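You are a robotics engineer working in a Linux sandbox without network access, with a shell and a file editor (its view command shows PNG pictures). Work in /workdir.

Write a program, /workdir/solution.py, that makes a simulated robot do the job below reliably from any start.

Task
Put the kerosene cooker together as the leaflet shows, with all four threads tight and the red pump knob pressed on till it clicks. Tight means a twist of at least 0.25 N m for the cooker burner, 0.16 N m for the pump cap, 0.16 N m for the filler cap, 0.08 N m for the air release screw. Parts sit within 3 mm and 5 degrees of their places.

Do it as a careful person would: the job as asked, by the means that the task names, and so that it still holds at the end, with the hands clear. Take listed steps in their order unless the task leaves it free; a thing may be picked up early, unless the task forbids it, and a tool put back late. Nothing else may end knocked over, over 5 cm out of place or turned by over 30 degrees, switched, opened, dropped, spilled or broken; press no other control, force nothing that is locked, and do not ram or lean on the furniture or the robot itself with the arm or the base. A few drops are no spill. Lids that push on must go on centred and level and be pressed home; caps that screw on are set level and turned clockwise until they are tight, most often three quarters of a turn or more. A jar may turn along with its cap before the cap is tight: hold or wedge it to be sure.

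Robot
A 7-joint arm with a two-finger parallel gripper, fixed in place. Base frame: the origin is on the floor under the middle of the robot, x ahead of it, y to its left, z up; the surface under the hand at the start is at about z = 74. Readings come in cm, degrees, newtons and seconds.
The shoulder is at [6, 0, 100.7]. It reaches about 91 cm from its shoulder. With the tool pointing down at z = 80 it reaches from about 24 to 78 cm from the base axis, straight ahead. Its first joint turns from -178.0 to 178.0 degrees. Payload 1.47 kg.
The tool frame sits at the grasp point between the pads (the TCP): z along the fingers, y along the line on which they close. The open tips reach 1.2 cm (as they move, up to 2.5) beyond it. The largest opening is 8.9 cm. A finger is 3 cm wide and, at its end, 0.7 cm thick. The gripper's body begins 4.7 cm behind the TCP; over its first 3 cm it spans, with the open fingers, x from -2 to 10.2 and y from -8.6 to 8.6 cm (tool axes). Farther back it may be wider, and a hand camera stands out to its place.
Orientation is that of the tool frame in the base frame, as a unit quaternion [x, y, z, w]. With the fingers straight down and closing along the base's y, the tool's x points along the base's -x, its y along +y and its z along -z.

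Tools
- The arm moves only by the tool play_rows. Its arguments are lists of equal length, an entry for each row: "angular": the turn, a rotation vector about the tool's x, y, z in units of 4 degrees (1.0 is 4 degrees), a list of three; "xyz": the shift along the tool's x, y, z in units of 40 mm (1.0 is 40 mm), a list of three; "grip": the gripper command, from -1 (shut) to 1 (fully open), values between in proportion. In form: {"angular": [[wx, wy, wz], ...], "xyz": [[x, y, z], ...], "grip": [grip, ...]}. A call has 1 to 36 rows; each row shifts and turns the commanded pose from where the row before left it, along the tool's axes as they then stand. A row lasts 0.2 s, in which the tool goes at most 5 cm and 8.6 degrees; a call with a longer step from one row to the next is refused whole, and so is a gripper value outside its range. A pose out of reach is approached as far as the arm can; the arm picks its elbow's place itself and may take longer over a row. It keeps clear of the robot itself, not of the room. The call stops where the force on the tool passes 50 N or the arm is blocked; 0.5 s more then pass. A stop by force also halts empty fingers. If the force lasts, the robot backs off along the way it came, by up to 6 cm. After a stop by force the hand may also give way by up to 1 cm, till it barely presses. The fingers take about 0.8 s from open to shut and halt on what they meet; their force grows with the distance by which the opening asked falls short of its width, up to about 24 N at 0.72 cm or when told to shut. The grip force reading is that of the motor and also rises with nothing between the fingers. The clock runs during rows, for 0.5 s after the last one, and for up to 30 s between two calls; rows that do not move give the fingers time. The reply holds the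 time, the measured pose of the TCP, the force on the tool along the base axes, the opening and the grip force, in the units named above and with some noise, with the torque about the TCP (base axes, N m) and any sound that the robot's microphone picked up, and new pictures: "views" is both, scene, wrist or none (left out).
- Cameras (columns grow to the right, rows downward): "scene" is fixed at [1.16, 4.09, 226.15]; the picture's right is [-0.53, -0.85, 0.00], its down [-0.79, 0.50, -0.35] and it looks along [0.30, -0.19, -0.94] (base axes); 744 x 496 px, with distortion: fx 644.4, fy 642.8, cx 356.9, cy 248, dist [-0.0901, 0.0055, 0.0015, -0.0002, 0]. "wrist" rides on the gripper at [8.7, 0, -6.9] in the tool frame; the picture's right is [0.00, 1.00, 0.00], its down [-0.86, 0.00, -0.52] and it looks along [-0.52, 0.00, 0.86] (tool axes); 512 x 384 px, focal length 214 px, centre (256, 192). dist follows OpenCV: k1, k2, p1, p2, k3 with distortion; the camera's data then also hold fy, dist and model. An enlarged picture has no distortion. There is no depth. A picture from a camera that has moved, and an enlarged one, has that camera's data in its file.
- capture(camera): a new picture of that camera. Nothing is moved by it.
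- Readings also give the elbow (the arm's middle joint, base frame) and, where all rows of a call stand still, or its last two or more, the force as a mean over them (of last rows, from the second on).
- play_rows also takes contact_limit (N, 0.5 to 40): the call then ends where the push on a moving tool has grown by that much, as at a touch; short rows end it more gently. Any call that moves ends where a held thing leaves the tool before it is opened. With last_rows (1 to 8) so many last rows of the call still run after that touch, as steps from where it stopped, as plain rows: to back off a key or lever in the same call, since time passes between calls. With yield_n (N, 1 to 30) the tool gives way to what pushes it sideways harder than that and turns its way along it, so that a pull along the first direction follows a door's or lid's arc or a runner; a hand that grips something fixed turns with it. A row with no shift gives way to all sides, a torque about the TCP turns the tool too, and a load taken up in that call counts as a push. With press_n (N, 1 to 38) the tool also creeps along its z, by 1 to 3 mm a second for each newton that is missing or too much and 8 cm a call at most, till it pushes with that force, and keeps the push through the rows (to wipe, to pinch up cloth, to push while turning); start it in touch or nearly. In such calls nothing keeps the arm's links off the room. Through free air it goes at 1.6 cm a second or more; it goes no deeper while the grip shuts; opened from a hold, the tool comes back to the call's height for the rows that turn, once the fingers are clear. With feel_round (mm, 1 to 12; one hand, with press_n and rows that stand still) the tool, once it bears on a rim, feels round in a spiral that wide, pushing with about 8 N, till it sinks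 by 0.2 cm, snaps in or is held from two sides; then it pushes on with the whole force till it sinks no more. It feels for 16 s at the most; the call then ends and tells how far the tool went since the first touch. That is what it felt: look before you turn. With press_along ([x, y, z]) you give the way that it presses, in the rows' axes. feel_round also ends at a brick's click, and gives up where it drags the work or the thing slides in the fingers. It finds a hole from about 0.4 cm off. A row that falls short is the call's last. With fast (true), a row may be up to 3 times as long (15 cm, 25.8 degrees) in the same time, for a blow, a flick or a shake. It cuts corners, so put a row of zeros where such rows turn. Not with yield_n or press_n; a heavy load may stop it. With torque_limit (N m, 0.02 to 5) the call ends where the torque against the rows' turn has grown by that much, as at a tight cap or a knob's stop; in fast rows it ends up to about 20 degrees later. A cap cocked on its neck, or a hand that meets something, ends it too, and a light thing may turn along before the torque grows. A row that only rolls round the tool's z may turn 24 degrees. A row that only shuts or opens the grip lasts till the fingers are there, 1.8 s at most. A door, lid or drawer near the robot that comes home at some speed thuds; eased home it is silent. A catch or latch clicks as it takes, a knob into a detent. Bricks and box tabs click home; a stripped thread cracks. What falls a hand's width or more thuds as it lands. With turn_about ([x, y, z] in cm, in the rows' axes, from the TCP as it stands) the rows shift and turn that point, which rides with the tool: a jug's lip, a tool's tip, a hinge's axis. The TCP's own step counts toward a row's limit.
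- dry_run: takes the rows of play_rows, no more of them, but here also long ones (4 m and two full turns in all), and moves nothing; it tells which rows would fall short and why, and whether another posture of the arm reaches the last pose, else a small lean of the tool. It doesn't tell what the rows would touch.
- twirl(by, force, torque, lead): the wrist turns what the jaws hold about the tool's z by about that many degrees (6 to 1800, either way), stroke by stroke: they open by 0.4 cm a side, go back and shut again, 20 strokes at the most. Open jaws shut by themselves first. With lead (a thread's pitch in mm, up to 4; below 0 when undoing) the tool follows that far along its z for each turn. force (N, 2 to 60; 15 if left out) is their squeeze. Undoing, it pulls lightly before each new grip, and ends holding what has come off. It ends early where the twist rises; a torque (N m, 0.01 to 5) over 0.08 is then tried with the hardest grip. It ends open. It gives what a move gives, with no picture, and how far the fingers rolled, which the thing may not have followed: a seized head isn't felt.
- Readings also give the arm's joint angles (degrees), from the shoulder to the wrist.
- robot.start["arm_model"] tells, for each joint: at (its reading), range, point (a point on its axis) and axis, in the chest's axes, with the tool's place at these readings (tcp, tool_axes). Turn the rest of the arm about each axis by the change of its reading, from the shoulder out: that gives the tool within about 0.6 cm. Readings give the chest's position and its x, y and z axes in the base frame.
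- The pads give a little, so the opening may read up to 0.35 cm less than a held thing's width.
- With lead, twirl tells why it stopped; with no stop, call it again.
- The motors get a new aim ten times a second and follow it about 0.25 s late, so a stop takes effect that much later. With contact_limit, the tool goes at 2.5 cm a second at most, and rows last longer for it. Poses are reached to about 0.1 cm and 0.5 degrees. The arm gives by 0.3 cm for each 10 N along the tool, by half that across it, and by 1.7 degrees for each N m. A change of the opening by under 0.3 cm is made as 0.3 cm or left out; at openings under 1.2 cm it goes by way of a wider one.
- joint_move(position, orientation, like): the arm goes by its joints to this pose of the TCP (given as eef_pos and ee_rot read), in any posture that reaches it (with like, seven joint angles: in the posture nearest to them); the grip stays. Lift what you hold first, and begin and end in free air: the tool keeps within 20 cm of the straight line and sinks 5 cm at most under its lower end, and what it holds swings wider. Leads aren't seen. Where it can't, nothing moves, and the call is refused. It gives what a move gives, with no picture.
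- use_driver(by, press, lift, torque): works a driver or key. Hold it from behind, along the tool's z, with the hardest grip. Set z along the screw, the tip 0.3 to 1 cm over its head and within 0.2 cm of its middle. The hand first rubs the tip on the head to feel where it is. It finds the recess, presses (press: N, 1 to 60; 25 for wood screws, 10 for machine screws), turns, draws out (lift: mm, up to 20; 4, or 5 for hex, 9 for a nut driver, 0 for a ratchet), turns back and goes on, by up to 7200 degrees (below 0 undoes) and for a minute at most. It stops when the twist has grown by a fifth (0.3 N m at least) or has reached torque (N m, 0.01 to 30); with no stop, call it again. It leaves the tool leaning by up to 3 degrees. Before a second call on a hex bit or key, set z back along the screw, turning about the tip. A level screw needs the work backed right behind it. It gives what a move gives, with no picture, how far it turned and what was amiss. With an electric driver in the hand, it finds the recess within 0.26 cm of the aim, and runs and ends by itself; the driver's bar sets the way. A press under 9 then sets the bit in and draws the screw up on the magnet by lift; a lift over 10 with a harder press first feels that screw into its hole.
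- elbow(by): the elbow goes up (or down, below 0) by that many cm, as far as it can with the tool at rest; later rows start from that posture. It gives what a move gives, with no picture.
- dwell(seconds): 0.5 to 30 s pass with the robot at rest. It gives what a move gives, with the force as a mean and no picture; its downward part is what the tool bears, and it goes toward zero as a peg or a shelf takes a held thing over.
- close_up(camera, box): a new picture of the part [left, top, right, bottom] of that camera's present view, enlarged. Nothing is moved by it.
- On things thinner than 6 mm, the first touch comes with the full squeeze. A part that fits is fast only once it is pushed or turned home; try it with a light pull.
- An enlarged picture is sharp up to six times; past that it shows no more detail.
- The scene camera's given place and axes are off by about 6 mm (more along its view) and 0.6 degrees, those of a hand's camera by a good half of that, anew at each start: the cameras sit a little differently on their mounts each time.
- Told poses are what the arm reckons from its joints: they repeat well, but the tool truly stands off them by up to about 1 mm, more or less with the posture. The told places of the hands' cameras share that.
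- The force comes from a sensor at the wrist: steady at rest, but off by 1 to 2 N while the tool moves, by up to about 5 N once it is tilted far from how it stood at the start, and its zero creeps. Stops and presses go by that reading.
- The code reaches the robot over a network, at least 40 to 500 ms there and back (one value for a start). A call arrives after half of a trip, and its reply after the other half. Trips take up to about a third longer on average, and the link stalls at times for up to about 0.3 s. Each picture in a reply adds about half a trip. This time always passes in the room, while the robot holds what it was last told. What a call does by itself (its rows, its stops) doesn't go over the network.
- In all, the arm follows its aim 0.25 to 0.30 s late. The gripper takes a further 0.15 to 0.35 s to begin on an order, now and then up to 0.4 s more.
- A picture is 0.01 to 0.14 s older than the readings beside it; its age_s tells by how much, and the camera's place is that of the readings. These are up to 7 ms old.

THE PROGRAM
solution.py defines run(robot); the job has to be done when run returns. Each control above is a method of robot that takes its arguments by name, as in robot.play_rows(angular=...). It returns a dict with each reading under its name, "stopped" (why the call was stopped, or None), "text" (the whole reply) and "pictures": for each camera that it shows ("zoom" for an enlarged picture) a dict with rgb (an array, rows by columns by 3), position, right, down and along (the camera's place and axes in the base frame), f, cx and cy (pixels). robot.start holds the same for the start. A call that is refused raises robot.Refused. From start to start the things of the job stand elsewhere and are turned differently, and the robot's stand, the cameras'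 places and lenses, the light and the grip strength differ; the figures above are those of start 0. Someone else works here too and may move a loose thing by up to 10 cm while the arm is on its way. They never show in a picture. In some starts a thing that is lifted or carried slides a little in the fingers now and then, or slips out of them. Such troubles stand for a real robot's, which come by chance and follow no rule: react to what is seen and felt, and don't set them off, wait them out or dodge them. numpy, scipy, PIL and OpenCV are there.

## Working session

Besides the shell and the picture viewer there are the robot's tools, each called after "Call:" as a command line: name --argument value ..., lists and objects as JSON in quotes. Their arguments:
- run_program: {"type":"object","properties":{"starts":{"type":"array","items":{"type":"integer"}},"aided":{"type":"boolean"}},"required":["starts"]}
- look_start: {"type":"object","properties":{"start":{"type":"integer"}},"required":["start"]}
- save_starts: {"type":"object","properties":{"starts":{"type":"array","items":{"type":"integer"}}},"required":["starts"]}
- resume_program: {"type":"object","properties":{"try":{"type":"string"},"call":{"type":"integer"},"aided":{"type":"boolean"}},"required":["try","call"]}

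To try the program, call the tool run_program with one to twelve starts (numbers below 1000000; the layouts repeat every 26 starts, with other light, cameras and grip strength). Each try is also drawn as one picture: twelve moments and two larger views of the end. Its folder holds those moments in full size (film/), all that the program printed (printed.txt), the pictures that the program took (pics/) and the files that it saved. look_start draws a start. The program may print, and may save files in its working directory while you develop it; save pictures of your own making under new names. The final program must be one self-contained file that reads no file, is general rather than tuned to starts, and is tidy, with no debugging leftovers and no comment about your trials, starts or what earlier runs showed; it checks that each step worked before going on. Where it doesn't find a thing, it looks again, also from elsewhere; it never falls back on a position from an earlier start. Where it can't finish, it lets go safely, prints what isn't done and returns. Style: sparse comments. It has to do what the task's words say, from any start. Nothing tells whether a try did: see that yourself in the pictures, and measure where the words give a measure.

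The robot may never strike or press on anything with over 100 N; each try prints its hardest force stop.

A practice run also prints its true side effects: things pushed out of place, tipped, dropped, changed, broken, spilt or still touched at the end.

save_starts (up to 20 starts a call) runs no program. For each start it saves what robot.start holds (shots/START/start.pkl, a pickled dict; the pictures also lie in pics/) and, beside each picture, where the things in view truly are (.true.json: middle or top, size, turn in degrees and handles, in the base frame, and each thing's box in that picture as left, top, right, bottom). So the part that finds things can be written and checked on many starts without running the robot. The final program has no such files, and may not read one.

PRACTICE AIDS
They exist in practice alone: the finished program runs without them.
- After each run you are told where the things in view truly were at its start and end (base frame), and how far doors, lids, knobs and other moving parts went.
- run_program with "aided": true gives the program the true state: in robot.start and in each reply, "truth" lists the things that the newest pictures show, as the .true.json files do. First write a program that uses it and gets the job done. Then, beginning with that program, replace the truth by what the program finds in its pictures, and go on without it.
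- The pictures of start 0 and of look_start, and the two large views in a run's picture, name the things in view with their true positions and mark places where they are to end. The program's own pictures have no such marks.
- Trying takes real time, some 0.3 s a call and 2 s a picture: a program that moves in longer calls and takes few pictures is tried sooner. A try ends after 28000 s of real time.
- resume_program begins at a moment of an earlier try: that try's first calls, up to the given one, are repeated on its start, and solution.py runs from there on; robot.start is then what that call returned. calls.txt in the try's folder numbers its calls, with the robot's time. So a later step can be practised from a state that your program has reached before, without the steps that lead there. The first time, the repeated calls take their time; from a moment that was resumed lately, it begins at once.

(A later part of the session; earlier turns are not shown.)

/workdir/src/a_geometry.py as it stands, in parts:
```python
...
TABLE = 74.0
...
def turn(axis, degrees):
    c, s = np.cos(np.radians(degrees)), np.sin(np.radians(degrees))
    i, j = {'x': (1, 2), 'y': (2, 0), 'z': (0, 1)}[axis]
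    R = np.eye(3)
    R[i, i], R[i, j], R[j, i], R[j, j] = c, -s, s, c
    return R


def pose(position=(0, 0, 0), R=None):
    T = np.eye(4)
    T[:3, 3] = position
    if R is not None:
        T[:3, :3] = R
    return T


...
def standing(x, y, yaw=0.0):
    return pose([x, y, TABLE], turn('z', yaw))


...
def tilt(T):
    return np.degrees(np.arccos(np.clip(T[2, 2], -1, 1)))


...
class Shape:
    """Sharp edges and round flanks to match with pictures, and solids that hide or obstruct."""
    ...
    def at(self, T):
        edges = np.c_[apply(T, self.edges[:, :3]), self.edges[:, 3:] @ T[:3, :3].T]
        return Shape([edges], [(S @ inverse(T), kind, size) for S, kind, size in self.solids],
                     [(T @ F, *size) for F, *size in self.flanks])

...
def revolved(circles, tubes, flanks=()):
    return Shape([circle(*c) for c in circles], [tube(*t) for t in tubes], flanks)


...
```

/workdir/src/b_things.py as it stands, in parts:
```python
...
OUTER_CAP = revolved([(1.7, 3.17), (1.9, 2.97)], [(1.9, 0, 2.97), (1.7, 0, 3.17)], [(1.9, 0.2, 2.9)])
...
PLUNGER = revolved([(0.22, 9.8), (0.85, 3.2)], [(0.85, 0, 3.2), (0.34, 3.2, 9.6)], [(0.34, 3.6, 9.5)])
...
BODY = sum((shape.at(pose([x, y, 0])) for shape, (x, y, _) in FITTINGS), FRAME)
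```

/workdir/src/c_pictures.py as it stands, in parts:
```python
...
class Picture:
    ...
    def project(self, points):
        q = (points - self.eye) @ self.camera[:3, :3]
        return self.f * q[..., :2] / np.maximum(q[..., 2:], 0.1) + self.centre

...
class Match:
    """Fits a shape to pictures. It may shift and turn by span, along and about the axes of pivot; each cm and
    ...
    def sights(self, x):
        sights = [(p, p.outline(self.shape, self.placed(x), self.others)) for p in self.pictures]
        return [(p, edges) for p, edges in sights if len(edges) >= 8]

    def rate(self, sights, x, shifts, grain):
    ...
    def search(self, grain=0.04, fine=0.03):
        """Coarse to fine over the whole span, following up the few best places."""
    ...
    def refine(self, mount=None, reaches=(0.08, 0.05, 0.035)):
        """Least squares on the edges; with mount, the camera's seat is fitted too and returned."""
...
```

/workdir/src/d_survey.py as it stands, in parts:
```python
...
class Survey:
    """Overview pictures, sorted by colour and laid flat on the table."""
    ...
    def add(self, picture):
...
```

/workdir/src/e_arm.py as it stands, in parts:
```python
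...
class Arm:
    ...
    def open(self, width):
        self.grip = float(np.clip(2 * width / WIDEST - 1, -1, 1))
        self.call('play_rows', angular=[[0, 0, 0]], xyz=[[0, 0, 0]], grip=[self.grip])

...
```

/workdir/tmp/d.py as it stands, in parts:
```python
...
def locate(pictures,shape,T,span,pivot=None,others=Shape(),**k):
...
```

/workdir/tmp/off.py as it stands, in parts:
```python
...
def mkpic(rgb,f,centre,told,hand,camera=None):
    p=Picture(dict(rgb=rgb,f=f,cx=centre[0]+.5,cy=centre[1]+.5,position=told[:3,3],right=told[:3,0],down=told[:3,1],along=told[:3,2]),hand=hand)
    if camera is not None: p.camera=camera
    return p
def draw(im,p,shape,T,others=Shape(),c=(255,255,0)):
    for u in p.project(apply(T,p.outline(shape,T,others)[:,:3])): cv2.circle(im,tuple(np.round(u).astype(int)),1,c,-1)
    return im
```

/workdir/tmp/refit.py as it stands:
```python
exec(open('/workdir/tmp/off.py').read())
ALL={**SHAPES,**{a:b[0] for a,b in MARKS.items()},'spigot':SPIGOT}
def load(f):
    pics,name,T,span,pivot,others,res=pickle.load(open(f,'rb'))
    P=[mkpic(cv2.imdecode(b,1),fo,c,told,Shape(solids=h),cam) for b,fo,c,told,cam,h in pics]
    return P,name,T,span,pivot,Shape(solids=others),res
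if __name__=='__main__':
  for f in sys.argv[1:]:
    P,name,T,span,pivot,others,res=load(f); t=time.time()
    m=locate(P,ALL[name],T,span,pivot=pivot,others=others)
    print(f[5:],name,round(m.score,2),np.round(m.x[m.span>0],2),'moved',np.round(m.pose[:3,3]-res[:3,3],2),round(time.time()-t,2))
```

```bash
cd /workdir && cat > tmp/t11.py <<'EOF'
exec(open('/workdir/tmp/off.py').read())
def loadc(f):
    pics,tint,tr,w=pickle.load(open(f,'rb'))
    return [mkpic(cv2.imdecode(b,1),fo,c,told,Shape(solids=h),cam) for b,fo,c,told,cam,h in pics],tint,tr,w
def lying(tilt,middle,height): return pose([0,0,height],turn('x',tilt))@pose([0,0,-middle])
def bw(p): return BURNER_HEAD+revolved([(p[0],0),(p[0],p[1]),(2.9,p[2]),(p[3],0)],[(p[0],0,p[1])],[(p[0],.1,p[1]-.1),(2.28,4.5,5.6)])
BURNER_HEAD=revolved([(0.6, 5.68), (2.9, 4.3), (2.05, 5.8), (2.26, 5.8)],[(2.3, 4.3, 5.8, 2.0), (2.9, 4.0, 4.3), (0.6, 4.3, 5.68)])
def ow(p): return OUTER_CAP+revolved([(1.9,0),(p[0],0),(p[1],p[2])],[])
def pw(p): return PLUNGER+revolved([(p[0],p[1]),(p[2],0),(.85,p[3])],[],[(p[0],.5,3.1)])
if __name__=='__main__':
  ims=[]
  for f,mk,p0,rest in (('022_start3/c_burner67',bw,[1.2,1.6,4.0,.5],lying(67,4.15,2.7)),('023_start8/c_burner180',bw,[1.2,1.6,4.0,.5],lying(180,4.15,1.65)),
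                     ('022_start3/c_outer90',ow,[1.55,1.35,.2],lying(90,1.6,1.9)),('022_start3/c_plunger91',pw,[.87,.3,.7,1.7],lying(91,4.9,.8)),('023_start8/c_plunger91b',pw,[.87,.3,.7,1.7],lying(91,4.9,.8))):
    P,tint,tr,w=loadc(f'runs/{f}.pkl'); P=P[2:]; t=tr[0]; T0=standing(*t['centre'][:2])
    m=Match(P,mk(p0),T0@rest,[2,2,0,0,0,180 if '180' not in f else 0],T0).search().refine()
    m2=Match(P,mk(p0),m.pose,[.3,.3,.3,3,3,3]).refine(); T=m2.pose; p=list(p0)
    for i in range(len(p)):
        c=[(Match(P,mk(p[:i]+[v]+p[i+1:]),T,[0]*6),v) for v in p[i]+np.arange(-.2,.21,.025)]
        p[i]=round(max((mm.rate(mm.sights(mm.x),mm.x,np.zeros((1,3)),.02)[0],v) for mm,v in c)[1],3)
    print(f,round(m.score,2),round(m2.score,2),'tilt',round(tilt(T),1),'foot z',round(T[2,3]-TABLE,2),p,t['centre'])
    ims+=[draw(q.rgb[:,:,::-1].copy(),q,mk(p),T) for q in (P[0],P[2])]
  cv2.imwrite('tmp/m.png',np.vstack([np.hstack(ims[:4]),np.hstack(ims[4:8])])[::1,::1])
EOF
python3 tmp/t11.py && python3 -c "
import cv2; i=cv2.imread('/workdir/tmp/m.png'); cv2.imwrite('/workdir/tmp/m.png',cv2.resize(i,None,fx=.75,fy=.75,interpolation=cv2.INTER_AREA))"
```

```text
022_start3/c_burner67 0.49 0.53 tilt 67.7 foot z 1.18 [np.float64(1.275), np.float64(1.55), np.float64(4.0), np.float64(0.7)] [43.7, 56.5, 76.3]
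023_start8/c_burner180 0.46 0.48 tilt 179.4 foot z 5.77 [np.float64(1.275), np.float64(1.6), np.float64(4.0), np.float64(0.6)] [61.0, 36.7, 76.9]
022_start3/c_outer90 0.57 0.57 tilt 90.1 foot z 1.95 [np.float64(1.35), np.float64(1.55), np.float64(0.4)] [36.7, 50.4, 75.9]
022_start3/c_plunger91 0.34 0.34 tilt 91.2 foot z 0.84 [np.float64(0.845), np.float64(0.175), np.float64(0.5), np.float64(1.625)] [50.5, 31.4, 74.8]
023_start8/c_plunger91b 0.42 0.41 tilt 90.1 foot z 0.88 [np.float64(0.82), np.float64(0.3), np.float64(0.5), np.float64(1.675)] [52.5, 24.4, 74.8]
```

View /workdir/tmp/m.png

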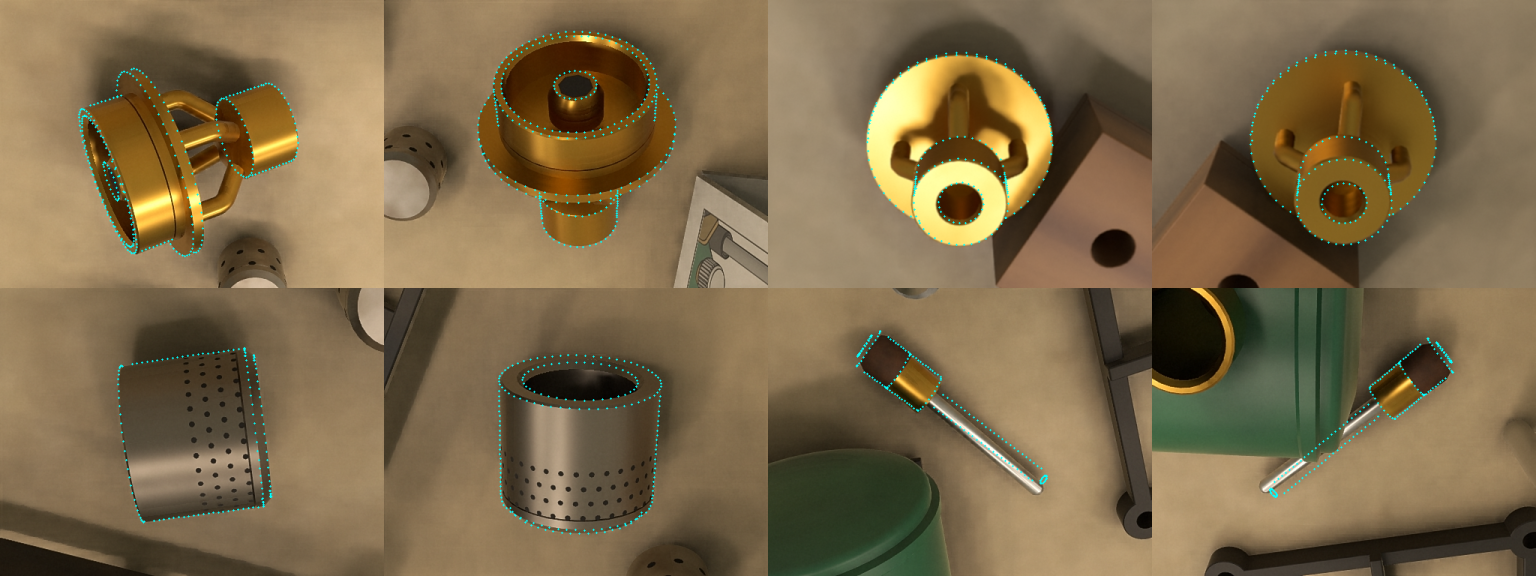

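```bash
cd /workdir && cat > tmp/t12.py <<'EOF'
exec(open('/workdir/tmp/t11.py').read().split("if __name__")[0])
S=revolved([(.85,3.2),(.85,1.65),(.5,0)],[(0.85, 0, 3.2), (0.34, 3.2, 9.6)],[(.85,.3,3.1),(.34,3.4,9.5)])
ims=[]
for f in ('022_start3/c_plunger91','023_start8/c_plunger91b'):
  P,tint,tr,w=loadc(f'runs/{f}.pkl'); t=tr[0]; T0=standing(*t['centre'][:2]); others=BODY.at(w['body'])
  for shape in (S,pw([.85,.25,.5,1.65])):
    m=Match(P[2:],shape,T0@lying(91,4.9,.8),[2,2,0,0,0,180],T0,others).search().refine(); print(round(m.score,2),np.round(m.x,2))
    m=Match(P[2:],shape,m.pose,[.6,.6,0,0,0,8],T0,others).search().refine(); print(' ',round(m.score,2),np.round(m.x,2))
    if shape is S: ims+=[draw(q.rgb[:,:,::-1].copy(),q,shape,m.pose,others) for q in P[2:]]
cv2.imwrite('tmp/m.png',np.vstack([np.hstack(ims[:3]),np.hstack(ims[3:])]))
EOF
python3 tmp/t12.py
```

```text
0.52 [ 0.09  0.02  0.    0.    0.   -7.09]
  0.6 [ 0.02  0.19  0.    0.    0.   -0.  ]
0.38 [ 0.3   0.2   0.    0.    0.   -4.05]
  0.43 [-0.2   0.03  0.    0.    0.   -3.03]
0.56 [0.1  0.23 0.   0.   0.   5.22]
  0.57 [-0.09  0.    0.    0.    0.   -1.39]
0.46 [0.16 0.22 0.   0.   0.   6.26]
  0.46 [-0.   -0.    0.    0.    0.   -0.07]
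```

View /workdir/tmp/m.png

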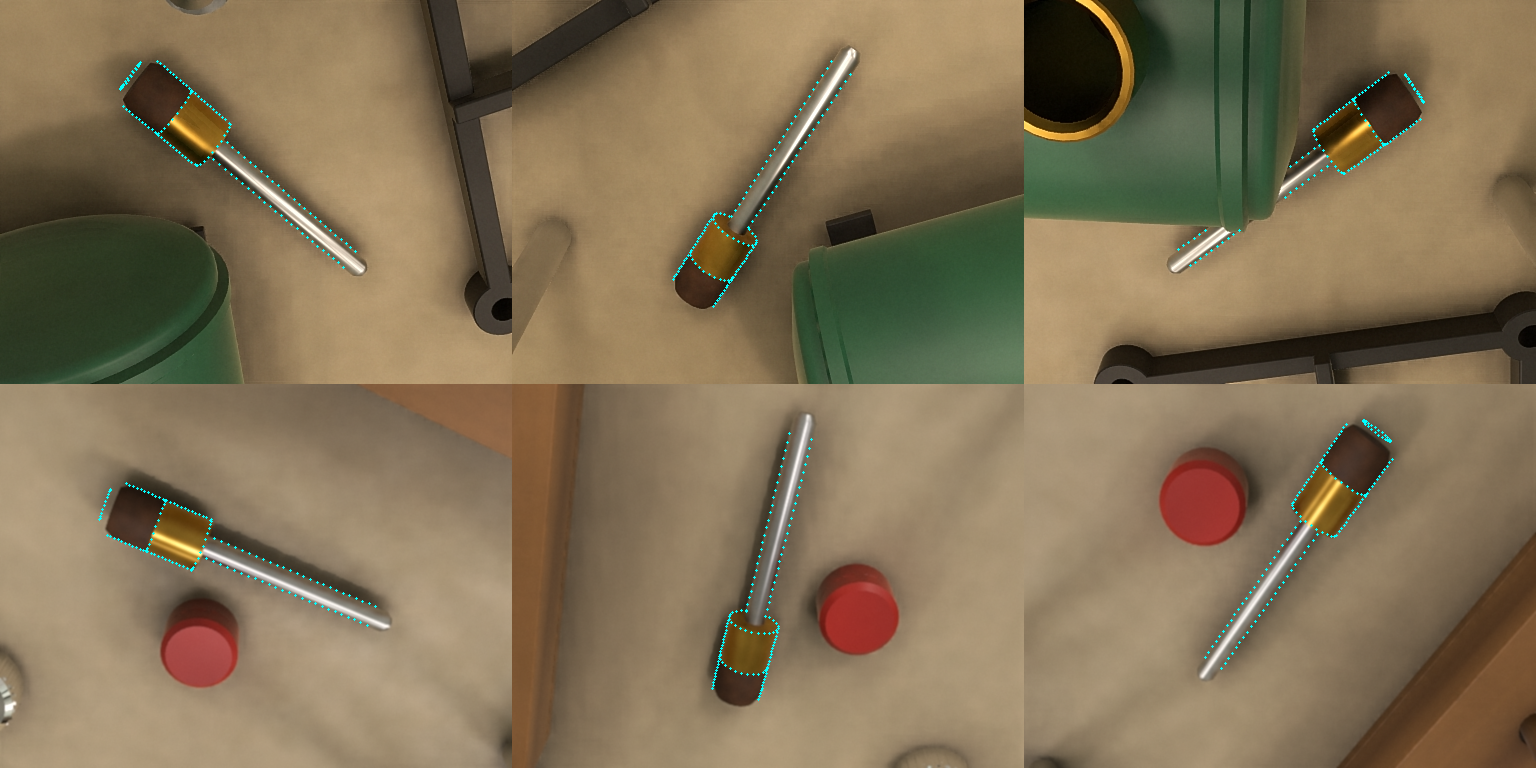

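```bash
cd /workdir && cat > tmp/t13.py <<'EOF'
exec(open('/workdir/tmp/t11.py').read().split("if __name__")[0])
ims=[]
for f,xy in (('023_start8/c_legs',(48,13)),('022_start3/c_plunger91',(53,34))):
  P,tint,tr,w=loadc(f'runs/{f}.pkl'); S=Survey(tint)
  for p in P[:2]:
    S.add(p); u,v=p.project(np.array([*xy,TABLE+4])).astype(int); m=S.views[-1][1]
    col=np.dstack([m['steel'],m['bare']//2,m['brass']])
    crop=lambda im: cv2.getRectSubPix(im,(400,380),(float(u),float(v)))
    ims.append(np.vstack([crop(p.rgb[:,:,::-1].copy()),crop(col)]))
cv2.imwrite('tmp/m.png',np.hstack(ims))
EOF
python3 tmp/t13.py
cat > tmp/t14.py <<'EOF'
exec(open('/workdir/tmp/refit.py').read().split("if __name__")[0])
tot={}
for f in sorted(glob.glob('runs/020_start1[12]*/f*.pkl')):
    if not glob.glob(f[:-4]+'_0_plunger.jpg'): continue
    P,name,T,span,pivot,others,res=load(f)
    if span[2] or not span[0]: continue
    row=[]
    for h in (2.8,2.9,3.0,3.1,3.2,3.3):
        S=revolved([(0.22, 9.8), (0.85, h)], [(0.85, 0, h), (0.34, h, 9.6)], [(0.34, 3.6, 9.5)])
        row.append(locate(P,S,res,[.3,.3,0,0,0,0],others=others).score)
    tot.setdefault(round(res[2,3]),[]).append(row)
for k,v in tot.items(): print(k,len(v),np.round(np.mean(v,0),3))
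EOF
python3 tmp/t14.py
```

```text
75 10 [0.629 0.629 0.629 0.634 0.61  0.576]
80 16 [0.698 0.698 0.698 0.698 0.698 0.698]
```

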